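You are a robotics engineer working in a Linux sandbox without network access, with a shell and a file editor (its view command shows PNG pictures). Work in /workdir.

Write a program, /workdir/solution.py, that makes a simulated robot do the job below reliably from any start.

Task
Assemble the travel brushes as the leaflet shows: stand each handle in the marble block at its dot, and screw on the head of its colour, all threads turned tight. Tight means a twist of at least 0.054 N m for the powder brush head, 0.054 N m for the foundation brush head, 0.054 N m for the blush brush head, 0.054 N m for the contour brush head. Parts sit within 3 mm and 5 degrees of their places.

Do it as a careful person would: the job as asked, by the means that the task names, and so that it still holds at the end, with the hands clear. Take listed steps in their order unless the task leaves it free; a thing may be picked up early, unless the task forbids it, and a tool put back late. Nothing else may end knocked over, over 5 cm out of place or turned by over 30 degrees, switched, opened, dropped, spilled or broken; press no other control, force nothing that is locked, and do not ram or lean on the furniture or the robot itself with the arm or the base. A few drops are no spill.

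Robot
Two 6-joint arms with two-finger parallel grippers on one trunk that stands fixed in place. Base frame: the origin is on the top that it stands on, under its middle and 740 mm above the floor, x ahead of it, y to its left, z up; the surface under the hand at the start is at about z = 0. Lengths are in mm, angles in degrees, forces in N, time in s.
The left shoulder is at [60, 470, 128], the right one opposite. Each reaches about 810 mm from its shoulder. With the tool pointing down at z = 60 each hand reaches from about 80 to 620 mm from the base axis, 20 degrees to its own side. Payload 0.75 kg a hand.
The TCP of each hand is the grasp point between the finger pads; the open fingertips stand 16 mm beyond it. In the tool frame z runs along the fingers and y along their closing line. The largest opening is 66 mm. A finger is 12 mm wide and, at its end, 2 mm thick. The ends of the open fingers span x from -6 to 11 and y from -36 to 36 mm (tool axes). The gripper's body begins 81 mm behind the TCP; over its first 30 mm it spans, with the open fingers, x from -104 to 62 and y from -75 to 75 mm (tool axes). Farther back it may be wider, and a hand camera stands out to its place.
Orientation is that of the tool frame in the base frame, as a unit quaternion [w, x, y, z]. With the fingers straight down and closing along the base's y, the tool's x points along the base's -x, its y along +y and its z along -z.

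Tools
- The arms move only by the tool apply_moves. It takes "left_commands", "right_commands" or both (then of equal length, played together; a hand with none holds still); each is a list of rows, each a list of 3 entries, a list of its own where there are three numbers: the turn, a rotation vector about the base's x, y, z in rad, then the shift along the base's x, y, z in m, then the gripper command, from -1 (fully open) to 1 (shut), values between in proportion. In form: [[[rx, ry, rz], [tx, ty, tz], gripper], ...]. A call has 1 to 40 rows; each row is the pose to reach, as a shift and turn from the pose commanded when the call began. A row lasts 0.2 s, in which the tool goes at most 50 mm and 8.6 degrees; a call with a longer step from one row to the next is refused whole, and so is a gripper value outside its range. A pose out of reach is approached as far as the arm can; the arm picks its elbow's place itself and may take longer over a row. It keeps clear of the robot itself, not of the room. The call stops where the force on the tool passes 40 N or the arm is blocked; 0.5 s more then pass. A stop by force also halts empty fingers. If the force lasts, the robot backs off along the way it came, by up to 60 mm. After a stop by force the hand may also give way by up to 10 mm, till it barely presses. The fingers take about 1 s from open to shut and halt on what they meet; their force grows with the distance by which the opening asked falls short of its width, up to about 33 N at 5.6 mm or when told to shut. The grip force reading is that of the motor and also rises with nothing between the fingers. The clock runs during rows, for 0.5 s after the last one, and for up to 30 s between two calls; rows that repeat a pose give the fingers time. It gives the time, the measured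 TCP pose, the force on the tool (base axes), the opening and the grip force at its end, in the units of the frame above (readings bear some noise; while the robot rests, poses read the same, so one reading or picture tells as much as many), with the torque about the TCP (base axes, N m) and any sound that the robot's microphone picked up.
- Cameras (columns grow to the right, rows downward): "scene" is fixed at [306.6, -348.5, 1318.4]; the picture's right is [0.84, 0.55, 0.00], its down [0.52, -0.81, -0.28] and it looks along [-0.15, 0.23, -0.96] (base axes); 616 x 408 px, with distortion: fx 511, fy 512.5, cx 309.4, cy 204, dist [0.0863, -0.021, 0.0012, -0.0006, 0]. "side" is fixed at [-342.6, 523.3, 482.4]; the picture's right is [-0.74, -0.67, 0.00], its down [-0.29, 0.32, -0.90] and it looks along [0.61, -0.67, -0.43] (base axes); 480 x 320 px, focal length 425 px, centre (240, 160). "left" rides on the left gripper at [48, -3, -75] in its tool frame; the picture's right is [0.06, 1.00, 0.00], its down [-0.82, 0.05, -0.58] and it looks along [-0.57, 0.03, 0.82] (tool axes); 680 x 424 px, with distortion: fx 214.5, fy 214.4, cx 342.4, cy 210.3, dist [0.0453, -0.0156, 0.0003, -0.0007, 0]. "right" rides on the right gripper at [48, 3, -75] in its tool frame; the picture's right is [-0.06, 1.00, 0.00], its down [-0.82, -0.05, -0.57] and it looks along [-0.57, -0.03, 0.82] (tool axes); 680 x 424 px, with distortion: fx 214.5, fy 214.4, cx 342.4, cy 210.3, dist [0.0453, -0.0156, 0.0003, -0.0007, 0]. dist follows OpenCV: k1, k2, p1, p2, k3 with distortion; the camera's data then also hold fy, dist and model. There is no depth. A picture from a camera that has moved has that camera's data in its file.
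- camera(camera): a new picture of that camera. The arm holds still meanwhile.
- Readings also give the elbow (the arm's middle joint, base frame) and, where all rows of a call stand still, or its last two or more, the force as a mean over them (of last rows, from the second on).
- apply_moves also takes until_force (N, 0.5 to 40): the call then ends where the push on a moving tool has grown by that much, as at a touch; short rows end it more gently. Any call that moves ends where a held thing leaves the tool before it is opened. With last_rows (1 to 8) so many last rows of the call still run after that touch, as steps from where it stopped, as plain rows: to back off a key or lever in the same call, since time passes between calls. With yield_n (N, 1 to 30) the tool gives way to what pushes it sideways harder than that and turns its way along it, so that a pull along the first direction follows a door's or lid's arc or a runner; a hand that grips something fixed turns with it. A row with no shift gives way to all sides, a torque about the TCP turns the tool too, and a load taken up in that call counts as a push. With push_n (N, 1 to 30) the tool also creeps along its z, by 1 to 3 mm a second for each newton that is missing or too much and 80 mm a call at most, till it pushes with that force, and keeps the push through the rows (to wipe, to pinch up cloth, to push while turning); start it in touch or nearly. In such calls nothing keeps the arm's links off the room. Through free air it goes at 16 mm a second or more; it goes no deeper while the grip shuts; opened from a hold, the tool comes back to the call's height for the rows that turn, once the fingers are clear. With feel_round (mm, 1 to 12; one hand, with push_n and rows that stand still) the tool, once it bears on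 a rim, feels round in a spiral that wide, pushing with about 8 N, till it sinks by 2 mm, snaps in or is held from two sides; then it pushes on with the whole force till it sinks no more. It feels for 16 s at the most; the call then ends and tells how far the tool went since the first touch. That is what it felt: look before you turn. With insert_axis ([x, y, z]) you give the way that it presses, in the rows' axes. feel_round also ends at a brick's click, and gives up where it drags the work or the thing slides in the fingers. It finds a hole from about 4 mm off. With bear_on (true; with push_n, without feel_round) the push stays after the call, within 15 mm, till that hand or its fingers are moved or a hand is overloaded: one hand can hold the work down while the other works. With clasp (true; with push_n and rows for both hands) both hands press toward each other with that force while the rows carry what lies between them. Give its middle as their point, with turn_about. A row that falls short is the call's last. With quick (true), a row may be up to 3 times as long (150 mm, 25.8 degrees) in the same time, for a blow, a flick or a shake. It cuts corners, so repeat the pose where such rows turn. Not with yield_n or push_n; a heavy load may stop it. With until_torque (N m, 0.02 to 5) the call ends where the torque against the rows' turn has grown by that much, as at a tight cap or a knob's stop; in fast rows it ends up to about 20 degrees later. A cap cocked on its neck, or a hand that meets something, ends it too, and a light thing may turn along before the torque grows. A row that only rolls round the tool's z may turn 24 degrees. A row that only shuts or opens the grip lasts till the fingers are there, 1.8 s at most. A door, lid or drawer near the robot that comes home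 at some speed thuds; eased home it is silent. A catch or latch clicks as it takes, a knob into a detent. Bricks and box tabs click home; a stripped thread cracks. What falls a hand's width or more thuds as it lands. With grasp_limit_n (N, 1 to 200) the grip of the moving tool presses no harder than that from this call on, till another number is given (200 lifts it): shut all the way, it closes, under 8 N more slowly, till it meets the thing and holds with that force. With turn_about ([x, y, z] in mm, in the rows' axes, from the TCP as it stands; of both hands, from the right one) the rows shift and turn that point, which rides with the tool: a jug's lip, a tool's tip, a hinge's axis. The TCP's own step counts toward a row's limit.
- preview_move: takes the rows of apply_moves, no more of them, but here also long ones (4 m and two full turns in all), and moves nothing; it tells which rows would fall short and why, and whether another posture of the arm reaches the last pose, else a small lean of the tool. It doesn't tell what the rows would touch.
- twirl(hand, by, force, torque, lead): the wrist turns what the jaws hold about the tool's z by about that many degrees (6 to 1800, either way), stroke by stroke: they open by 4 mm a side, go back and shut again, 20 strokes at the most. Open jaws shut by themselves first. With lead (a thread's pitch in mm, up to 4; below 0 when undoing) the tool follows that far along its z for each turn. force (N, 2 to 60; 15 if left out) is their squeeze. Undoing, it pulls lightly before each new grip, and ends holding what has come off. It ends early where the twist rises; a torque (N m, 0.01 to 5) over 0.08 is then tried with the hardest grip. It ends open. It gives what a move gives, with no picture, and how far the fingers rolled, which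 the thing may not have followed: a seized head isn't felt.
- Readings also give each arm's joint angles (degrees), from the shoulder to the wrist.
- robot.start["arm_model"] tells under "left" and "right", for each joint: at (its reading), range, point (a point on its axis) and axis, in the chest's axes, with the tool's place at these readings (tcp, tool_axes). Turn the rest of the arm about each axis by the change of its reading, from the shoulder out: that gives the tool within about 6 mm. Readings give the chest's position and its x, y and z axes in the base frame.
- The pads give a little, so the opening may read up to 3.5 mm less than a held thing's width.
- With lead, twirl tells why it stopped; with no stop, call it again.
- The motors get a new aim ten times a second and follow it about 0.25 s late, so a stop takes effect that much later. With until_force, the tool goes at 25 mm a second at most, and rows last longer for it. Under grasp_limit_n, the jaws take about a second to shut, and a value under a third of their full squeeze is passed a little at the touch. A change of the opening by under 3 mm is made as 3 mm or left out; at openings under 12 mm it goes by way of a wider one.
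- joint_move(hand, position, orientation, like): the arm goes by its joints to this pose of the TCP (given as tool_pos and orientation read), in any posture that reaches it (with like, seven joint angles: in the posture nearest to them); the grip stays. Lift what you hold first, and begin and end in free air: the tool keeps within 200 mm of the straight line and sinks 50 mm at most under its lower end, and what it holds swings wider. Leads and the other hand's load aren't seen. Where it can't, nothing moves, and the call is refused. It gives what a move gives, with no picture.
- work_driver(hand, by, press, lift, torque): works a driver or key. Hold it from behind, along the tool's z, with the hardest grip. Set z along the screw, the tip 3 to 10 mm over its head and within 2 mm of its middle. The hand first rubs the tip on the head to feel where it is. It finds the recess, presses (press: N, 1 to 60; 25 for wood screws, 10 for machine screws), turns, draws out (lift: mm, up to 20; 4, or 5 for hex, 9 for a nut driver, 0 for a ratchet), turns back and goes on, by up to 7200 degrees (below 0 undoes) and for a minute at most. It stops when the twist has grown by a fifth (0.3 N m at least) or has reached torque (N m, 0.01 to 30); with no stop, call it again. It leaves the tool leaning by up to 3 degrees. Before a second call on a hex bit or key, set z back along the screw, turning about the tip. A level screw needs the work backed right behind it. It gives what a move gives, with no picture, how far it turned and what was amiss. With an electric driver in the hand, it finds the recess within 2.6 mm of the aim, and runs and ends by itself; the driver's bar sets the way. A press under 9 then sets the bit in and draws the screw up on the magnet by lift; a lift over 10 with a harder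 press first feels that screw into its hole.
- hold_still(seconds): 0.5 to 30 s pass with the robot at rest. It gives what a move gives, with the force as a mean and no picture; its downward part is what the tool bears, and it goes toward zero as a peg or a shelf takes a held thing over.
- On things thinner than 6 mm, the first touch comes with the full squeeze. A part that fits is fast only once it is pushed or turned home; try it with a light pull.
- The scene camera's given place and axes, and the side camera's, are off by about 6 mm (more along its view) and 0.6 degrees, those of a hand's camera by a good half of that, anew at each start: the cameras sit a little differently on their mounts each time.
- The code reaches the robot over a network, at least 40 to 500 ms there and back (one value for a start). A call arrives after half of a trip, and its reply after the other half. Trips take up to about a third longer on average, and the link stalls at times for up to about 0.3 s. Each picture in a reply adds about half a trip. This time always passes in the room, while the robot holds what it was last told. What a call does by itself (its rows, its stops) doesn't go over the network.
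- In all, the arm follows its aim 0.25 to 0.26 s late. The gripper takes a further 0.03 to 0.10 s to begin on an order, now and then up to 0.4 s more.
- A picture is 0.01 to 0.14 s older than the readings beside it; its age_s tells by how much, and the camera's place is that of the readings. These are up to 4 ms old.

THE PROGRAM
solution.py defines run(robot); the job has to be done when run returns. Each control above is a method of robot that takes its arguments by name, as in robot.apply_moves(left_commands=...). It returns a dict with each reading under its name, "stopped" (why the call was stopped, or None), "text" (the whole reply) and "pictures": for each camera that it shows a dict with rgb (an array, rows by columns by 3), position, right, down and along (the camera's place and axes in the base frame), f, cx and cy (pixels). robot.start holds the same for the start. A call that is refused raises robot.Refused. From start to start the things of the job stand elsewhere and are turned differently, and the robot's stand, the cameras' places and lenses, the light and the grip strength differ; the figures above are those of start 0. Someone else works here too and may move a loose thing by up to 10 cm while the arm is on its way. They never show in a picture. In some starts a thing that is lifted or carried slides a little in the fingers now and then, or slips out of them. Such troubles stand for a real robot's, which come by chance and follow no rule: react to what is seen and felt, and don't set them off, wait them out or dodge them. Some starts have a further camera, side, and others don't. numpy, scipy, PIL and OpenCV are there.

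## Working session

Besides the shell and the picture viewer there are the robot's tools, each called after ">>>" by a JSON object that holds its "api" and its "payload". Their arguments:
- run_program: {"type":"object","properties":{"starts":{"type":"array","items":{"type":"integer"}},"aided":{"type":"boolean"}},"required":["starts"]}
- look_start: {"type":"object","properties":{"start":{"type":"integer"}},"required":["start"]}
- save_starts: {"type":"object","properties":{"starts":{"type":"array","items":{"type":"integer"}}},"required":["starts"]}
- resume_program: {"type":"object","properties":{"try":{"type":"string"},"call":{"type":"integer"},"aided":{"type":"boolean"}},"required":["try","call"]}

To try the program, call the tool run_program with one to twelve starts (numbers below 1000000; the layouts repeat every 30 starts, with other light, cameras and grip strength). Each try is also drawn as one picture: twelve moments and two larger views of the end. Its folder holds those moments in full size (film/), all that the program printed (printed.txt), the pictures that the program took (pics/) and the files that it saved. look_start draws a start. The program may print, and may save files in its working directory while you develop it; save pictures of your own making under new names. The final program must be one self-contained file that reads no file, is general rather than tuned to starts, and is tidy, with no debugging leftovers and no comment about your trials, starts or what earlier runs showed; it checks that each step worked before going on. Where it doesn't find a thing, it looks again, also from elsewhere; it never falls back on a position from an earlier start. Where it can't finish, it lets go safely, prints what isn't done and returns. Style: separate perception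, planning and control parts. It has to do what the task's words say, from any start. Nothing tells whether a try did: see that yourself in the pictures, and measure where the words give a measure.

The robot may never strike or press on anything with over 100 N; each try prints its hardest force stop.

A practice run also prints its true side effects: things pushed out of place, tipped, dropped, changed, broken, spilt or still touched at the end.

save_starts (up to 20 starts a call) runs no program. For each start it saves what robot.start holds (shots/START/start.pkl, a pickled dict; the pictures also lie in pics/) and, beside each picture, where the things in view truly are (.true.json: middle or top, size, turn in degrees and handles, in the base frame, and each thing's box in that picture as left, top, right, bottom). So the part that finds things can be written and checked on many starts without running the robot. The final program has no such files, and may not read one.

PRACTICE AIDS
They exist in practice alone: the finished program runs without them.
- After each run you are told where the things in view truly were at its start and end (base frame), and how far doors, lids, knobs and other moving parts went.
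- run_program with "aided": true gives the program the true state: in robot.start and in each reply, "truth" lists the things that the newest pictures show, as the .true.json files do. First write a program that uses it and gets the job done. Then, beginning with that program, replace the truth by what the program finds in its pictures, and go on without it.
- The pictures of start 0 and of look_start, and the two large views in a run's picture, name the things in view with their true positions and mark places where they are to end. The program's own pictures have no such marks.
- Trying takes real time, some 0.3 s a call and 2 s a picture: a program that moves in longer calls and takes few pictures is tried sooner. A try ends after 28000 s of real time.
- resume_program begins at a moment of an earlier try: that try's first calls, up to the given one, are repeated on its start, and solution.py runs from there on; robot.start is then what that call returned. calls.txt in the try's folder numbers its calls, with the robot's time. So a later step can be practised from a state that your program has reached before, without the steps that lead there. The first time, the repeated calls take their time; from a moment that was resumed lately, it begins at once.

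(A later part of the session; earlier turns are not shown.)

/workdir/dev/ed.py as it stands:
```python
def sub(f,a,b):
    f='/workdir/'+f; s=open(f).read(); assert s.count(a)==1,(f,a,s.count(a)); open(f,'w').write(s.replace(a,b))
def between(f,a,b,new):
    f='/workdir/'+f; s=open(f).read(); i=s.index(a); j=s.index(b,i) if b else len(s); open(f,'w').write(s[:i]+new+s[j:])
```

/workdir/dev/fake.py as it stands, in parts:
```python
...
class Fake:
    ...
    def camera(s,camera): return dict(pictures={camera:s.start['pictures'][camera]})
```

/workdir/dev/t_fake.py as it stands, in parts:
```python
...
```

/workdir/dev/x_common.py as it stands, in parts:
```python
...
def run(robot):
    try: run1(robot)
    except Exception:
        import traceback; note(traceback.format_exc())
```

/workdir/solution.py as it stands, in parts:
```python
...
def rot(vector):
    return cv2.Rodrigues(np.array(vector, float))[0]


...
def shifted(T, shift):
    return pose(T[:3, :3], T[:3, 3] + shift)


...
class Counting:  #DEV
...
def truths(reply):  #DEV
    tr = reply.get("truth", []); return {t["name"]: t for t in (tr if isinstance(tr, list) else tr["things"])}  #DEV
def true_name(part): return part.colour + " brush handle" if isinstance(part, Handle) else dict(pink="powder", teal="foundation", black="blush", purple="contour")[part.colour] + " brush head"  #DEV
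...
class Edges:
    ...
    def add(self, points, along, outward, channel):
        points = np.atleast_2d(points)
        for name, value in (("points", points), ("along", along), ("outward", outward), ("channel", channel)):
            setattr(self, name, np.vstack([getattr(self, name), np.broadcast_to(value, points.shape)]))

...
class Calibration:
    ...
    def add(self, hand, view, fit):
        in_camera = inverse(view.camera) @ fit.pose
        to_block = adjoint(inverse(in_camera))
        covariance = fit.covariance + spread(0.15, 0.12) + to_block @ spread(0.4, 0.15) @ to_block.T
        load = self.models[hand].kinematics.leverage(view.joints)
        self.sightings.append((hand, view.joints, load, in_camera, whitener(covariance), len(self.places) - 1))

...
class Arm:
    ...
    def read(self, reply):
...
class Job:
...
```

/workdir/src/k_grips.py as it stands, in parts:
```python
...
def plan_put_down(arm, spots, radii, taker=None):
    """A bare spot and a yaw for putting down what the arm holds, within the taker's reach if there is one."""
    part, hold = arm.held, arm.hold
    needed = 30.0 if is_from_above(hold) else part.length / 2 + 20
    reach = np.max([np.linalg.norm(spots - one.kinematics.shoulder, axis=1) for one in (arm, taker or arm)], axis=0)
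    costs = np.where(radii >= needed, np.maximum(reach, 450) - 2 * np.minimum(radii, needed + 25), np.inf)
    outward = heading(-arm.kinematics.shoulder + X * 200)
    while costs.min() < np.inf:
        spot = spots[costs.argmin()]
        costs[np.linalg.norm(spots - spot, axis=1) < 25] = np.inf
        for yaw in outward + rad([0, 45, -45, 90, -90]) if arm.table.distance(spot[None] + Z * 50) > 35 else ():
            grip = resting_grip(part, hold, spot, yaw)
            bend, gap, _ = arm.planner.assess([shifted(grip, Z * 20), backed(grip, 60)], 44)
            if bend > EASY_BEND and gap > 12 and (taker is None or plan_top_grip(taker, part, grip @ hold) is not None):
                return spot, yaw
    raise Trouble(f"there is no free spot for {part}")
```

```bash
    def __init__(self, robot):
        self.robot = robot
        self.table = Table()
        left, right = self.arms = Arm(robot, "left", self.table), Arm(robot, "right", self.table)
        left.other, right.other = right, left
        self.scout = Scout(robot, self.arms, self.table)

    def succeeds(self, step, *arguments):
        """Run a step, and tell whether it worked."""
        try:
            step(*arguments)
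        except (Trouble, self.robot.Refused, np.linalg.LinAlgError) as trouble:
            print(f"Trouble: {trouble}.")
            import traceback; note("TROUBLE", trouble, [f.name for f in traceback.extract_tb(trouble.__traceback__)])  #DEV
            return False
        return True

    def holder(self, part):
        return next((arm for arm in self.arms if arm.held is part), None)

    def pick_up(self, part, placers):
        """A standing part is best taken by a placer, a lying one by the arm that then hands it to a placer."""
        if part.pose is None:
            self.scout.find(part)
        near = sorted(self.arms, key=lambda arm: np.linalg.norm(part.middle - arm.kinematics.shoulder))
        for arm in sorted(near, key=lambda arm: (arm if part.standing else arm.other) not in placers):
            angle = plan_top_grip(arm, part, part.pose) if part.standing else plan_side_grip(arm, part)
            if angle is not None:
                note("pick up", arm.hand, part, np.degrees(angle))  #DEV
                return (take_standing if part.standing else take_lying)(arm, part, angle)
        raise Trouble(f"no arm can take {part} where it is")

    def fetch(self, part, placers):
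        """Get the part into the hand of a placer, gripped from above."""
        if self.holder(part) is None:
            self.pick_up(part, placers)
        if not is_from_above(self.holder(part).hold):
            hand_over(self.holder(part), self.holder(part).other)
        arm = self.holder(part)
        if arm not in placers:
            put_down(arm, self.scout.overview(), arm.other)
            self.pick_up(part, placers)
        return self.holder(part)

    def fit(self, part):
        placers = choose_placers(self.arms, part)
        if isinstance(part, Handle):
            return stand_handle(self.fetch(part, placers))
        if part.in_place:
            arm = placers[-1]
            reach_head(arm, part)
        else:
            arm = self.fetch(part, placers)
            set_head(arm)
        screw_tight(arm, part)

    def withdraw(self, arm):
        """Take a hand away from whatever it was at."""
        if arm.parked:
            return
        if arm.held is not None and not arm.held.in_place:
            arm.set_opening(0.0)
            if arm.grips(arm.held):
                return arm.move(shifted(arm.tool, Z * np.clip(160 - arm.tool[2, 3], 0, 45)), step=12)
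            arm.held.forget()
        arm.held = None
        if arm.opening < WORKING_OPENING:
            arm.set_opening(WORKING_OPENING)
        if arm.tool[2, 3] < 160 or np.linalg.norm(arm.tool[:3, 3] - arm.other.tool[:3, 3]) < 120:
            arm.move(backed(arm.tool, 50), step=12)

    def recover(self, keep_hold):
        """Clear the hands, and have everything that is loose looked for anew."""
        for arm in sorted(self.arms, key=lambda arm: arm.held is not None):
            self.succeeds(self.withdraw, arm)
            self.succeeds(arm.park)
        for arm in self.arms:
            if arm.held is not None and not keep_hold:
                self.succeeds(lambda: put_down(arm, self.scout.overview()))
        for part in self.table.parts:
            if not part.in_place and self.holder(part) is None:
                part.forget()
        self.succeeds(self.scout.find_block)

    def persist(self, part):
        for attempt in range(1, ATTEMPTS + 1):
            if part.done or self.succeeds(self.fit, part):
                return
            self.recover(keep_hold=attempt % 2 == 1 and attempt < ATTEMPTS)

    def inspect(self, parts):
        """A part that is not seen in its place is not done. If it is found elsewhere, it is fitted anew."""
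        for part in self.scout.not_in_place([part for part in parts if part.done]):
            part.forget()
            if self.succeeds(self.scout.find, part):
                part.in_place = part.done = False
                self.persist(part)
            else:
                part.pose = self.table.place_of(part)
                print(f"Not confirmed: {part} in its place.")

    def assemble(self):
        handles, heads = self.table.handles, self.table.heads
        for handle in handles.values():
            self.persist(handle)
            checkpoint(self, "handle_" + handle.colour)  #DEV
        self.succeeds(self.inspect, handles.values())
        for colour, head in heads.items():
            if handles[colour].done:
                self.persist(head)
            checkpoint(self, "head_" + head.colour)  #DEV
        self.succeeds(self.inspect, heads.values())

    def run(self):
        if any(self.succeeds(self.scout.get_bearings) for _ in range(2)):
            checkpoint(self, "bearings")  #DEV
            self.assemble()
        for arm in self.arms:
            self.succeeds(arm.park)
        undone = [str(part) for part in self.table.parts if not part.done]
        print("Not done: " + ", ".join(undone) + "." if undone else "All four brushes are assembled.")


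def run(robot):
    robot = Counting(robot)  #DEV
    Job(robot).run()
E
python3 - <<'E'
import sys; sys.path.insert(0,'/workdir/dev')
from ed import *
sub('src/p_place.py',"        plan.found = plan.handle.pose\n","")
sub('src/l_places.py',"return apply(self.table.place_of(self.handle), Z * HANDLE_LENGTH)","return apply(self.handle.pose, Z * HANDLE_LENGTH)")
E
cat > dev/t_fake.py <<'E'
"""Runs the job's motions on the stand-in with perception stubbed out."""
import sys,time; from fake import *
import os; os.chdir('/tmp')
exec(open('/workdir/dev/x_common.py').read(),g)
g['keep']=g['checkpoint']=g['record']=g['tell']=lambda *a:None; g['LEVEL']=0
V=int(os.environ.get('V',0)); LOG=[]
def note(*a,level=1):
    if a[0] in('TROUBLE','put down') or V and level<=V: print('  ',*a)
    if a[0]=='placing': LOG.append(f'{a[1][0]}{a[3]:.0f}')
    if a[0]=='bends': LOG.append(str(a[2].round().astype(int).tolist()))
    if a[0]=='stroke' and abs(abs(a[1][0])-160)>1: LOG.append(f'stroke{a[1][:2].round()}')
g['note']=note
def bearings(s):
    T=truths(s.robot.start); B=T['marble block']; s.table.block=flat_pose(*B['centre'][:2],36,rad(B['yaw'])); L=T['leaflet']; s.table.leaflet=flat_pose(*L['centre'][:2],0,rad(L['yaw']+90))@pose(None,[-96,0,0])
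    for a in s.arms:
        a.model.seat=pose(None,[48,0,-75]); a.friction=lambda q:(np.zeros(6),np.zeros(6)); a.look=lambda:None; a.grips=lambda p:True; a.park()
def overview(s):
    for a in s.arms: a.park()
    return s
def bare(s):
    T=truths(s.robot.start); P=np.stack([*np.meshgrid(np.arange(20,420,5.),np.arange(-240,280,5.)),np.zeros((104,80))],-1).reshape(-1,3); r=np.linalg.norm(P,axis=1)-50
    for n in('marble block','handle tray','brush head tray','leaflet'):
        t=T[n]; loc=(P-t['centre'])@rot(Z*rad(t['yaw'])); r=np.minimum(r,box_distance(np.abs(loc[:,:2])-np.array(t['size'][:2])/2)-5)
    return P,r
def scan(s,view,kind): g['from_truth'](s,kind)
S=g['Scout']; S.get_bearings=bearings; S.overview=overview; S.scan=scan; S.find_block=lambda s:None
for n in('see_part','recognise','see_held','see_block'): g[n]=lambda *a:None
g['bare_spots']=bare; g['shows_in_place']=lambda *a:True; g['is_caught']=lambda *a:True; g['resisting_twist']=lambda *a:1
g['print']=lambda *a:None
for n in sys.argv[1:]:
    f=Fake(int(n)); t=time.time(); LOG.clear(); j=g['Job'](f); j.run()
    print(n,'sim',round(f.t),'cpu',round(time.time()-t),all(p.done for p in j.table.parts),' '.join(LOG),flush=True)
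E
cat > dev/x_common.py <<'E'
def true_pose(p,t):
    c=np.array(t['centre'])
    if isinstance(p,Handle):
        h=rot(Z*rad(t['yaw']+90))@X; return part_pose(c-h*42.5,h)
    return part_pose(np.r_[c[:2],4.],Z)
def from_truth(job,kind=Part):
    T=truths(job.robot.start)
    for p in job.table.parts:
        if isinstance(p,kind) and p.pose is None:
            p.pose=true_pose(p,T[true_name(p)]); p.doubt=resting_doubt(p,p.pose,2.0)
def run(robot):
    try: run1(robot)
    except Exception:
        import traceback; note(traceback.format_exc())
E
cd dev && (python3 t_fake.py 0 3 5 6 8 9 > /tmp/a.txt 2>&1 & python3 t_fake.py 11 13 17 18 28 20 > /tmp/b.txt 2>&1; wait; cut -c1-260 /tmp/a.txt /tmp/b.txt | head -80)
```

```text
   put down the purple head [100. -80.   0.] 28.431726274899063
0 sim 624 cpu 10 True [62, 73] r90 [93, 77] r90 [76, 55] r90 [84, 66] r90 [74, 55] r90 [81, 62] r90 [57, 0] l90 [69, 43] r90
   put down the teal handle [105.   0.   0.] 73.41599609664249
   put down the pink handle [105.   0.   0.] 73.41599609664249
   put down the purple handle [105.   0.   0.] 73.41599609664249
   put down the black handle [105.   0.   0.] 73.41599609664249
   put down the teal head [105.   0.   0.] 28.415996096642484
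   put down the pink head [105.   0.   0.] 28.415996096642484
   put down the purple head [105.   0.   0.] 28.415996096642484
   put down the black head [105.   0.   0.] 28.415996096642484
3 sim 846 cpu 17 True [113, 0] l90 [106, 0] l90 [118, 0] l90 [117, 0] l90 [101, 0] l90 [94, 0] l90 [110, 0] l90 [107, 0] l90
   put down the purple head [105.   0.   0.] 28.41266144307259
5 sim 627 cpu 9 True [62, 91] r90 [52, 105] r90 [70, 44] r90 [67, 72] r90 [37, 75] r90 [0, 92] r90 [54, 0] l-90 [49, 53] r90
   put down the purple handle [105.   0.   0.] 73.39812704760324
   put down the purple head [100.  35.   0.] 28.398127047603236
   put down the black head [100.  35.   0.] 28.398127047603236
6 sim 724 cpu 12 True [63, 72] r90 [70, 91] r90 [91, 0] l90 [79, 43] r90 [70, 64] r90 [47, 84] r90 [97, 0] l90 [85, 25] l90
   put down the purple head [105.   0.   0.] 28.405988224354626
   put down the black head [105.   0.   0.] -16.594011775645374
8 sim 654 cpu 10 True [74, 68] r-90 [47, 69] r-90 [104, 55] r-90 [91, 63] r-90 [53, 50] r-90 [0, 54] r-90 [91, 13] l90 [75, 41] l90
9 sim 585 cpu 8 True [71, 95] r90 [69, 103] r90 [71, 71] r90 [71, 84] r90 [56, 80] r90 [51, 90] r90 [55, 48] r90 [57, 67] r90
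11 sim 618 cpu 8 True [73, 80] r-90 [69, 68] r-90 [74, 71] r90 [74, 62] r90 [57, 62] r90 [50, 44] r90 [61, 80] r90 [61, 75] r90
   put down the teal head [100. -25.   0.] 28.415996096642484
   put down the pink head [100. -25.   0.] 28.415996096642484
13 sim 661 cpu 10 True [78, 65] r-90 [64, 57] r-90 [95, 71] r-90 [88, 69] r-90 [59, 43] l90 [36, 22] l90 [81, 56] r-90 [72, 52] r-90
   put down the purple handle [105.   0.   0.] 73.43505824186792
   put down the black handle [105.   0.   0.] 73.43505824186792
   put down the purple head [105.   0.   0.] 28.435058241867914
   put down the black head [105.   0.   0.] 28.435058241867914
17 sim 734 cpu 12 True [83, 68] r90 [73, 88] r90 [94, 0] l-90 [62, 35] l90 [67, 51] r90 [53, 75] r90 [82, 0] l-90 [72, 0] l90
   put down the pink handle [85.  0.  0.] 118.4093254858906
   put down the teal head [95. 45.  0.] 73.4093254858906
   put down the pink head [95. 45.  0.] 73.4093254858906
18 sim 716 cpu 11 True [91, 59] r-90 [92, 15] l90 [82, 70] r90 [88, 78] r-90 [79, 21] l90 [81, 0] l90 [66, 76] r90 [74, 58] r90
   put down the purple handle [105.   0.   0.] 73.42719185044027
   put down the black handle [105.   0.   0.] 73.42719185044027
   put down the teal head [105.   0.   0.] 28.427191850440273
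   put down the pink head [105.   0.   0.] -16.572808149559727
   put down the purple head [155.   0.   0.] -16.572808149559727
   put down the black head [155.   0.   0.] -16.572808149559727
28 sim 826 cpu 16 True [109, 44] r90 [110, 50] r90 [78, 0] l90 [84, 32] l90 [99, 0] l-90 [101, 0] l-90 [87, 0] l90 [92, 0] l90
20 sim 596 cpu 8 True [69, 96] r90 [68, 103] r90 [68, 75] r90 [69, 87] r90 [54, 82] r90 [51, 91] r90 [50, 55] r90 [54, 71] r90
```

```bash
cd /workdir
python3 - <<'E'
import sys; sys.path.insert(0,'/workdir/dev')
from ed import *
sub('src/k_grips.py',"np.maximum(reach, 450) - 2 * np.minimum(radii, needed + 25)","np.maximum(reach, 505) - np.minimum(radii, needed + 55)")
E
cat > dev/exp9.py <<'E'
_caught,_enter=is_caught,enter_stud; _seen=set()
def enter_stud(arm,plan):
    if arm.held.colour in('teal','purple') and arm.held.colour not in _seen:
        _seen.add(arm.held.colour); note('DELIBERATE MISS'); old=plan.handle.pose
        plan.handle.pose=shifted(old,rot(Z*plan.yaw)@X*(5.5 if arm.held.colour=='teal' else -5.5)); _enter(arm,plan); plan.miss=old
    else: _enter(arm,plan)
def is_caught(arm,plan):
    T=truths(arm.robot.camera(camera=arm.hand)); z=T[true_name(arm.held)]['foot_top_z'][0]-T[true_name(plan.handle)]['foot_top_z'][0] if true_name(plan.handle) in T else T[true_name(arm.held)]['foot_top_z'][0]-8
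    if getattr(plan,'miss',None) is not None: plan.handle.pose=plan.miss; plan.miss=None
    mine=_caught(arm,plan); note('CAUGHT? mine',mine,'true',z<83.6,z); return z<83.6
def run1(robot): Job(Counting(robot)).run()
E
cat dev/x_common.py dev/exp9.py > dev/x.py && python3 dev/build.py dev/x.py && python3 -c "import ast;ast.parse(open('solution.py').read())" && cd dev && python3 t_fake.py 3 18 | cut -c1-200
```

```text
   put down the teal handle [135. -10.   0.] 73.41599609664249
   put down the pink handle [135. -10.   0.] 73.41599609664249
   put down the purple handle [135. -10.   0.] 73.41599609664249
   put down the black handle [135. -10.   0.] 73.41599609664249
   put down the teal head [135. -10.   0.] 73.41599609664249
   put down the pink head [135. -10.   0.] 73.41599609664249
   put down the purple head [135. -10.   0.] 73.41599609664249
   put down the black head [135. -10.   0.] 73.41599609664249
3 sim 841 cpu 16 True [113, 0] l90 [106, 0] l90 [118, 0] l90 [117, 0] l90 [101, 0] l90 [94, 0] l90 [110, 0] l90 [107, 0] l90
   put down the pink handle [90. 20.  0.] 118.4093254858906
   put down the teal head [95. 45.  0.] 73.4093254858906
   put down the pink head [95. 45.  0.] 73.4093254858906
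18 sim 713 cpu 12 True [91, 59] r-90 [92, 15] l90 [82, 70] r90 [88, 78] r-90 [79, 21] l90 [81, 0] l90 [66, 76] r90 [74, 58] r90
```

>>> {"api": "run_program", "payload": {"starts": [20,3,21], "aided": true}}

```text
start 20: the program ran to its end; ended at 971 s after 619 calls; force stops 0; side effects: none; picture: runs/023_start20/film.png
truly, at the start (base frame, mm): marble block middle [209.0, -31.0, 18.0], turned 16.0 degrees; pink brush handle middle [197.0, 183.0, 19.0], turned -121.0 degrees; teal brush handle middle [243.0, 260.0, 19.0], turned -121.0 degrees; black brush handle middle [173.0, 144.0, 19.0], turned -121.0 degrees; purple brush handle middle [220.0, 221.0, 19.0], turned -121.0 degrees; powder brush head middle [291.0, -310.0, 33.0], turned -83.0 degrees; foundation brush head middle [211.0, -240.0, 30.0], turned -83.0 degrees; blush brush head middle [280.0, -231.0, 29.0], turned -83.0 degrees; contour brush head middle [221.0, -319.0, 26.0], turned -83.0 degrees; handle tray middle [210.0, 201.0, 6.0], turned -121.0 degrees; leaflet middle [476.0, -81.0, 133.0], turned -98.0 degrees; brush head tray middle [251.0, -275.0, 6.0], turned -83.0 degrees; lilac pyjama shorts middle [289.0, 474.0, 34.0], its own corners (two of the hem, then the upper outer ends) [[279.0, 428.0, 1.0], [408.0, 437.0, 1.0], [407.0, 541.0, 5.0], [259.0, 567.0, 2.0]], the middle of its top edge [365.0, 494.0, 1.0], 18% lying open
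truly, at the end (base frame, mm): marble block middle [209.0, -30.0, 18.0], turned 16.0 degrees; pink brush handle middle [120.0, -56.0, 51.0], turned -166.0 degrees; teal brush handle middle [179.0, -39.0, 51.0], turned -165.0 degrees; black brush handle middle [239.0, -22.0, 51.0], turned -166.0 degrees; purple brush handle middle [299.0, -5.0, 51.0], turned -165.0 degrees; powder brush head middle [120.0, -56.0, 115.0], turned -9.0 degrees; foundation brush head middle [179.0, -39.0, 112.0], turned -41.0 degrees; blush brush head middle [239.0, -22.0, 111.0], turned -40.0 degrees; contour brush head middle [299.0, -5.0, 108.0], turned -9.0 degrees; lilac pyjama shorts middle [289.0, 474.0, 34.0], its own corners (two of the hem, then the upper outer ends) [[279.0, 428.0, 1.0], [408.0, 437.0, 1.0], [407.0, 541.0, 5.0], [259.0, 567.0, 2.0]], the middle of its top edge [365.0, 494.0, 1.0], 18% lying open; brush head tray middle [247.0, -277.0, 6.0], turned -83.0 degrees; handle tray middle [210.0, 201.0, 6.0], turned -121.0 degrees; leaflet middle [476.0, -81.0, 133.0], turned -98.0 degrees
Trouble: the black handle does not go into its socket.
Trouble: the block is not where it was.
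Trouble: the block is not where it was.
Trouble: the block is not where it was.
All four brushes are assembled.

start 3: the program ran to its end; ended at 1971 s after 882 calls; force stops 1, the hardest at 40 N; side effects: none; picture: runs/023_start3/film.png
truly, at the start (base frame, mm): marble block middle [206.0, 140.0, 18.0], turned -179.0 degrees; pink brush handle middle [215.0, 282.0, 19.0], turned -84.0 degrees; teal brush handle middle [206.0, 372.0, 19.0], turned -84.0 degrees; black brush handle middle [220.0, 238.0, 19.0], turned -84.0 degrees; purple brush handle middle [211.0, 327.0, 19.0], turned -84.0 degrees; powder brush head middle [293.0, -266.0, 33.0], turned -81.0 degrees; foundation brush head middle [211.0, -198.0, 30.0], turned -81.0 degrees; blush brush head middle [280.0, -187.0, 29.0], turned -81.0 degrees; contour brush head middle [224.0, -277.0, 26.0], turned -81.0 degrees; leaflet middle [531.0, -35.0, 133.0], turned -88.0 degrees; handle tray middle [214.0, 305.0, 6.0], turned -84.0 degrees; brush head tray middle [252.0, -232.0, 6.0], turned -81.0 degrees; lilac pyjama shorts middle [289.0, 574.0, 34.0], its own corners (two of the hem, then the upper outer ends) [[279.0, 528.0, 1.0], [408.0, 537.0, 1.0], [407.0, 642.0, 5.0], [259.0, 667.0, 2.0]], the middle of its top edge [365.0, 594.0, 1.0], 18% lying open
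truly, at the end (base frame, mm): marble block middle [315.0, -270.0, 32.0], turned 112.0 degrees; pink brush handle middle [105.0, -110.0, 43.0], turned 164.0 degrees; teal brush handle middle [333.0, -299.0, 61.0], turned 112.0 degrees; black brush handle middle [193.0, -45.0, 43.0], turned 164.0 degrees; purple brush handle middle [286.0, -185.0, 72.0], turned -70.0 degrees; powder brush head middle [210.0, -340.0, 11.0], turned -68.0 degrees; foundation brush head middle [200.0, -178.0, 30.0], turned -79.0 degrees; blush brush head middle [252.0, -227.0, 15.0], turned -50.0 degrees; contour brush head middle [296.0, -186.0, 129.0], turned -153.0 degrees; handle tray middle [214.0, 305.0, 6.0], turned -84.0 degrees; lilac pyjama shorts middle [289.0, 574.0, 34.0], its own corners (two of the hem, then the upper outer ends) [[279.0, 528.0, 1.0], [408.0, 537.0, 1.0], [407.0, 642.0, 5.0], [259.0, 667.0, 2.0]], the middle of its top edge [365.0, 594.0, 1.0], 18% lying open; brush head tray middle [242.0, -210.0, 6.0], turned -79.0 degrees; leaflet middle [531.0, -35.0, 133.0], turned -88.0 degrees
Trouble: the block is not where it was.
Trouble: the block is not where it was.
Trouble: the left arm stopped in row 20 (left hand): the held thing left the tool; the commanded pose is now the measured one.
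Trouble: the pink handle has left the fingers.
Trouble: the pink handle does not go into its socket.
Trouble: the pink handle does not go into its socket.
Trouble: the right arm stopped in row 6 (right hand): the force on the tool passed its limit at 40 N (the readings are from after the stop); the commanded pose is now the measured one.
Trouble: the block is not where it was.
Trouble: the block is not where it was.
Trouble: the block is not where it was.
Trouble: the block is not where it was.
Trouble: the block is not where it was.
Trouble: the teal handle is not where it was.
Trouble: the teal handle is not to be found.
Trouble: the teal handle is not to be found.
Trouble: the teal handle is not to be found.
Trouble: the teal handle is not to be found.
Not done: the teal handle, the pink handle, the black handle, the teal head, the pink head, the black head.

start 21: the program ran to its end; ended at 1072 s after 523 calls; force stops 0; side effects: none; picture: runs/023_start21/film.png
truly, at the start (base frame, mm): marble block middle [229.0, -47.0, 18.0], turned -92.0 degrees; pink brush handle middle [215.0, 194.0, 19.0], turned -91.0 degrees; teal brush handle middle [217.0, 284.0, 19.0], turned -91.0 degrees; black brush handle middle [214.0, 149.0, 19.0], turned -91.0 degrees; purple brush handle middle [216.0, 239.0, 19.0], turned -91.0 degrees; powder brush head middle [294.0, -315.0, 33.0], turned -90.0 degrees; foundation brush head middle [225.0, -234.0, 30.0], turned -90.0 degrees; blush brush head middle [295.0, -235.0, 29.0], turned -90.0 degrees; contour brush head middle [224.0, -314.0, 26.0], turned -90.0 degrees; handle tray middle [217.0, 217.0, 6.0], turned -91.0 degrees; brush head tray middle [259.0, -275.0, 6.0], turned -90.0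 degrees; leaflet middle [541.0, -12.0, 133.0], turned -100.0 degrees; lilac pyjama shorts middle [289.0, 474.0, 33.0], its own corners (two of the hem, then the upper outer ends) [[279.0, 428.0, 1.0], [408.0, 437.0, 1.0], [407.0, 541.0, 5.0], [259.0, 567.0, 2.0]], the middle of its top edge [365.0, 494.0, 1.0], 18% lying open
truly, at the end (base frame, mm): marble block middle [230.0, -47.0, 18.0], turned -92.0 degrees; pink brush handle middle [233.0, 46.0, 51.0], turned 85.0 degrees; teal brush handle middle [231.0, -16.0, 51.0], turned 85.0 degrees; black brush handle middle [229.0, -78.0, 51.0], turned 86.0 degrees; purple brush handle middle [227.0, -140.0, 51.0], turned 86.0 degrees; powder brush head middle [233.0, 46.0, 115.0], turned -126.0 degrees; foundation brush head middle [231.0, -16.0, 112.0], turned -156.0 degrees; blush brush head middle [229.0, -78.0, 111.0], turned -156.0 degrees; contour brush head middle [227.0, -140.0, 108.0], turned -156.0 degrees; lilac pyjama shorts middle [289.0, 474.0, 33.0], its own corners (two of the hem, then the upper outer ends) [[279.0, 428.0, 1.0], [408.0, 437.0, 1.0], [407.0, 541.0, 5.0], [259.0, 567.0, 2.0]], the middle of its top edge [365.0, 494.0, 1.0], 18% lying open; brush head tray middle [258.0, -276.0, 6.0], turned -91.0 degrees; handle tray middle [217.0, 217.0, 6.0], turned -91.0 degrees; leaflet middle [541.0, -12.0, 133.0], turned -100.0 degrees
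Trouble: the block is not where it was.
Trouble: the block is not where it was.
Trouble: the block is not where it was.
All four brushes are assembled.
```

```bash
cd /workdir && wc -l src/* && ls runs | tail -20
```

```text
   103 src/a_geometry.py
    37 src/a_zdev.py
   126 src/c_parts.py
   215 src/d_views.py
   102 src/e_block.py
   193 src/f_parts.py
    44 src/g_table.py
   100 src/h_calibration.py
   103 src/h_tracking.py
    65 src/i_kinematics.py
   203 src/j_planning.py
    86 src/k_grips.py
   106 src/l_places.py
   226 src/m_arm.py
   181 src/n_look.py
   102 src/o_take.py
   172 src/p_place.py
   134 src/q_job.py
  2298 total
012_start20
012_start9
013_start20
014_start20
015_start20
016_start20
016_start7
016_start9
017_start20
017_start7
017_start9
018_start20
018_start9
019_start20
020_start20
021_start20
022_start20
023_start20
023_start21
023_start3
```

```bash
cd /workdir && cat src/n_look.py src/q_job.py
```

```text
# ======================================================================================
# Control: looking
# ======================================================================================


def see_part(arm, part, slack, view=None):
    """Bring a part's pose up to date. It may have shifted by `slack` against this hand's reckoning."""
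    view = view or arm.look()
    doubt = part.doubt + spread(slack, slack / 8)
    sighting = follow_part(view, part, doubt, hidden_by(view, arm.table.parts, part))
    if sighting.edges < 0.3:
        raise Trouble(f"{part} is not where it was")
    part.pose, part.doubt = sighting.pose, sighting.covariance
    return sighting


def recognise(arm, part):
    """As see_part, for the first look of a hand that has come to take a part from the table."""
    view = arm.look()
    sighting = see_part(arm, part, 6.5, view)
    paint = paint_seen(view, part, part.pose)
    note("recognise", part, paint, sighting.colours, sighting.edges)  #DEV
    if sighting.edges < 0.45 or paint not in (part.colour, None) or (paint is None and sighting.colours < 0.2):
        raise Trouble(f"{part} is not where it was")


def see_held(arm, view):
    """Bring the hold on a part up to date. It counts as unchanged unless a slide fits clearly better."""
    part = arm.held
    if not arm.grips(part):
        raise Trouble(f"{part} has left the fingers")
    part.pose = view.tool @ arm.hold
    to_part = adjoint(inverse(arm.hold))
    still, slid = (follow_part(view, part, part.doubt + to_part @ slack @ to_part.T)
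                   for slack in (spread(0.05, 0.05), spread([2.0, 0.05, 3.0], [0.1, 2.5, 0.1])))
    sighting = slid if slid.edges > still.edges + 0.12 else still
    if sighting.edges < 0.6:
        swung = search_held(view, part, arm.hold)
        sighting = swung if swung.edges > sighting.edges + 0.15 else sighting
        note("SWUNG" * (sighting is swung), swung.colours, swung.edges)  #DEV
    arm.hold, part.doubt = inverse(view.tool) @ sighting.pose, sighting.covariance
    part.pose = arm.tool @ arm.hold
    note("hold", "SLID" * (sighting is slid), arm.hold[:3, 3], arm.hold[:3, 2] * 57.3, sighting.edges)  #DEV


def see_block(arm, view, slack):
    """Bring the block's pose up to date."""
    table = arm.table
    fit = follow_block(view, table.block, slack, table.parts)
    if fit is None:
        raise Trouble("the block is not where it was")
    shift = max(np.linalg.norm(apply(fit.pose, socket) - apply(table.block, socket)) for socket in SOCKETS.values())
    table.set_block(fit.pose)
    if shift > 12 + 2 * slack:
        raise Trouble("the block has been moved")


class Scout:
    """Looks around for the things of the job."""

    BEARING_VIEWS = ((-85, 25, 310), (-90, 5, 240), (-150, 10, 210), (-75, 35, 190), (-10, 10, 210), (-45, 0, 180),
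                     (-120, 25, 260), (-50, 20, 270), (-100, 15, 190), (-20, 20, 300))
    SEARCH_VIEWS = ((90, 22, 260), (170, 18, 260), (20, 22, 250), (-90, 20, 260))

    def __init__(self, robot, arms, table):
        self.robot, self.arms, self.table = robot, arms, table

    def overview(self):
        for arm in self.arms:
            arm.park()
        return View(self.robot.camera(camera="scene")["pictures"]["scene"])

    def get_bearings(self):
        """Find the leaflet and the block, and learn from the block where the hands truly are."""
        table = self.table
        table.leaflet = find_leaflet([View(self.robot.start["pictures"]["scene"])])
        for arm in self.arms:
            arm.take_aim()
            arm.park()
            view = arm.picture()
            fit = fit_fingers(view, arm.kinematics.forward(view.joints), arm.opening)
            note("fingers", fit.share, (inverse(fit.pose) @ view.camera)[:3, 3])  #DEV
            arm.model.set_seat(fit, view.camera)
        scene = self.overview()
        table.leaflet = find_leaflet([scene]) if table.leaflet is None else table.leaflet
        calibration = Calibration({arm.hand: arm.model for arm in self.arms})
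        views = []
        for arm in self.arms:
            views += [(arm, view) for view in self.study_block(arm, calibration)]
            calibration.refit()
            table.set_block(calibration.block)
            arm.park()
        for arm, view in views:
            view.camera = arm.model.tool(view.joints) @ arm.model.mount()
        table.leaflet = find_leaflet([scene] + [view for _, view in views])

    def study_block(self, arm, calibration):
        table, side, views, whites = self.table, SIDE[arm.hand], [], []
        for yaw, pitch, distance in self.BEARING_VIEWS:
            middle = np.array([250.0, 30.0, BLOCK_TOP]) if table.block is None else table.block[:3, 3]
            postures = (arm.planner.vantage(middle + Y * side * back, rad(yaw * side), rad(pitch), distance)
                        for back in (0, 30, 60, 100))
            q = next((q for q in postures if q is not None), None)
            if q is None:
                continue
            arm.travel(q)
            view = arm.look()
            fit = search_block(view)
            note("block", fit and (fit.matched, round(fit.share, 2), fit.pose[:3, 3], np.degrees(heading(fit.pose[:3, 0])).round(1)), level=2)  #DEV
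            if fit:
                calibration.add(arm.hand, view, fit)
                table.set_block(flat_pose(*fit.pose[:2, 3], BLOCK_TOP, heading(fit.pose[:3, 0])))
                views.append(view)
                whites.append(marble_colour(view, fit.pose))
            if len(views) == 6:
                break
        if len(views) < 2:
            raise Trouble(f"the {arm.hand} hand does not find the block")
        arm.white = np.median(whites, axis=0)
        return views

    def tour(self, stops):
        """Views of these places, each from the arm on its side, at the given yaw, pitch and distance."""
        for place, (yaw, pitch, distance) in stops:
            near = sorted(self.arms, key=lambda arm: np.linalg.norm(place - arm.kinematics.shoulder))
            for arm in sorted(near, key=lambda arm: arm.held is not None):
                q = arm.planner.vantage(place, rad(yaw), rad(pitch), distance)
                if q is not None:
                    arm.other.park()
                    arm.travel(q)
                    yield arm, arm.look()
                    break

    def find_block(self):
        table = self.table
        filled = [part.colour for part in table.parts if part.in_place]
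        places = [table.block[:3, 3] + shift for shift in (0, Y * 90, -Y * 90)]
        for arm, view in self.tour((place, (yaw, 15, 320)) for yaw in (90, -90, 170, 10) for place in places):
            held = hidden_by(view, [arm.held] if arm.held else [])
            fit = search_block(view, filled, held)
            note("find block", fit and (fit.matched, fit.share, fit.pose[:3, 3]))  #DEV
            if fit:
                return table.set_block(fit.pose)
        raise Trouble("the block is not to be found")

    def find(self, part):
        """Look for a part: where it last was, on the side where it is packed, then all over the table."""
        side = SIDE[part.packed_side]
        likely = [np.array([250.0, 250.0 * side, 10.0])]
        if part.last_place is not None:
            likely.insert(0, np.r_[part.last_place[:2], 10.0])
        elsewhere = [np.array([x, y * side, 10.0]) for x, y in
                     ((250, 20), (250, -230), (120, 150), (120, -150), (370, 380), (370, -380), (390, 0))]
        stops = [(place, view) for place in likely for view in self.SEARCH_VIEWS[:3]]
        stops += [(place, view) for view in self.SEARCH_VIEWS for place in elsewhere]
        for _, view in self.tour(stops):
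            self.scan(view, type(part))
            if part.pose is not None:
                return
        raise Trouble(f"{part} is not to be found")

    def scan(self, view, kind):
        for part in self.table.parts:
            if isinstance(part, kind) and part.pose is None:
                sighting = search_part(view, part, self.table.may_hold, hidden_by(view, self.table.parts))
                if sighting:
                    part.pose, part.doubt = sighting.pose, resting_doubt(part, sighting.pose, 3.0)
                    note("found", part, part.middle, part.pose[:3, 2], sighting.colours, sighting.edges)  #DEV

    def not_in_place(self, parts):
        """Look at the block from its sides. Gives those of these parts that are not seen in their places."""
        table, unseen = self.table, list(parts)
        yaw = np.degrees(heading(table.block[:3, 0]))
        stops = [(table.block[:3, 3] + Z * 30, (yaw + turn, pitch, 230))
                 for pitch in (35, 20) for turn in (90, -90, 55, -125, 125, -55)]
        for count, (arm, view) in enumerate(self.tour(stops if unseen else [])):
            see_block(arm, view, 7.0)
            unseen = [part for part in unseen if not shows_in_place(view, part, table.parts)]
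            if not unseen or count == 2:
                break
        return unseen
# ======================================================================================
# Control: the job
# ======================================================================================

ATTEMPTS = 5


class Job:
    def __init__(self, robot):
        self.robot = robot
        self.table = Table()
        left, right = self.arms = Arm(robot, "left", self.table), Arm(robot, "right", self.table)
        left.other, right.other = right, left
        self.scout = Scout(robot, self.arms, self.table)

    def succeeds(self, step, *arguments):
        """Run a step, and tell whether it worked."""
        try:
            step(*arguments)
        except (Trouble, self.robot.Refused, np.linalg.LinAlgError) as trouble:
            print(f"Trouble: {trouble}.")
            import traceback; note("TROUBLE", trouble, [f.name for f in traceback.extract_tb(trouble.__traceback__)])  #DEV
            return False
        return True

    def holder(self, part):
        return next((arm for arm in self.arms if arm.held is part), None)

    def pick_up(self, part, placers):
        """A standing part is best taken by a placer, a lying one by the arm that then hands it to a placer."""
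        if part.pose is None:
            self.scout.find(part)
        near = sorted(self.arms, key=lambda arm: np.linalg.norm(part.middle - arm.kinematics.shoulder))
        for arm in sorted(near, key=lambda arm: (arm if part.standing else arm.other) not in placers):
            angle = plan_top_grip(arm, part, part.pose) if part.standing else plan_side_grip(arm, part)
            if angle is not None:
                note("pick up", arm.hand, part, np.degrees(angle))  #DEV
                return (take_standing if part.standing else take_lying)(arm, part, angle)
        raise Trouble(f"no arm can take {part} where it is")

    def fetch(self, part, placers):
        """Get the part into the hand of a placer, gripped from above."""
        if self.holder(part) is None:
            self.pick_up(part, placers)
        if not is_from_above(self.holder(part).hold):
            hand_over(self.holder(part), self.holder(part).other)
        arm = self.holder(part)
        if arm not in placers:
            put_down(arm, self.scout.overview(), arm.other)
            self.pick_up(part, placers)
        return self.holder(part)

    def fit(self, part):
        placers = choose_placers(self.arms, part)
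        if isinstance(part, Handle):
            return stand_handle(self.fetch(part, placers))
        if part.in_place:
            arm = placers[-1]
            reach_head(arm, part)
        else:
            arm = self.fetch(part, placers)
            set_head(arm)
        screw_tight(arm, part)

    def withdraw(self, arm):
        """Take a hand away from whatever it was at."""
        if arm.parked:
            return
        if arm.held is not None and not arm.held.in_place:
            arm.set_opening(0.0)
            if arm.grips(arm.held):
                return arm.move(shifted(arm.tool, Z * np.clip(160 - arm.tool[2, 3], 0, 45)), step=12)
            arm.held.forget()
        arm.held = None
        if arm.opening < WORKING_OPENING:
            arm.set_opening(WORKING_OPENING)
        if arm.tool[2, 3] < 160 or np.linalg.norm(arm.tool[:3, 3] - arm.other.tool[:3, 3]) < 120:
            arm.move(backed(arm.tool, 50), step=12)

    def recover(self, keep_hold):
        """Clear the hands, and have everything that is loose looked for anew."""
        for arm in sorted(self.arms, key=lambda arm: arm.held is not None):
            self.succeeds(self.withdraw, arm)
            self.succeeds(arm.park)
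        for arm in self.arms:
            if arm.held is not None and not keep_hold:
                self.succeeds(lambda: put_down(arm, self.scout.overview()))
        for part in self.table.parts:
            if not part.in_place and self.holder(part) is None:
                part.forget()
        self.succeeds(self.scout.find_block)

    def persist(self, part):
        for attempt in range(1, ATTEMPTS + 1):
            if part.done or self.succeeds(self.fit, part):
                return
            self.recover(keep_hold=attempt % 2 == 1 and attempt < ATTEMPTS)

    def inspect(self, parts):
        """A part that is not seen in its place is not done. If it is found elsewhere, it is fitted anew."""
        for part in self.scout.not_in_place([part for part in parts if part.done]):
            part.forget()
            if self.succeeds(self.scout.find, part):
                part.in_place = part.done = False
                self.persist(part)
            else:
                part.pose = self.table.place_of(part)
                print(f"Not confirmed: {part} in its place.")

    def assemble(self):
        handles, heads = self.table.handles, self.table.heads
        for handle in handles.values():
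            self.persist(handle)
            checkpoint(self, "handle_" + handle.colour)  #DEV
        self.succeeds(self.inspect, handles.values())
        for colour, head in heads.items():
            if handles[colour].done:
                self.persist(head)
            checkpoint(self, "head_" + head.colour)  #DEV
        self.succeeds(self.inspect, heads.values())

    def run(self):
        if any(self.succeeds(self.scout.get_bearings) for _ in range(2)):
            checkpoint(self, "bearings")  #DEV
            self.assemble()
        for arm in self.arms:
            self.succeeds(arm.park)
        undone = [str(part) for part in self.table.parts if not part.done]
        print("Not done: " + ", ".join(undone) + "." if undone else "All four brushes are assembled.")


def run(robot):
    robot = Counting(robot)  #DEV
    Job(robot).run()
```

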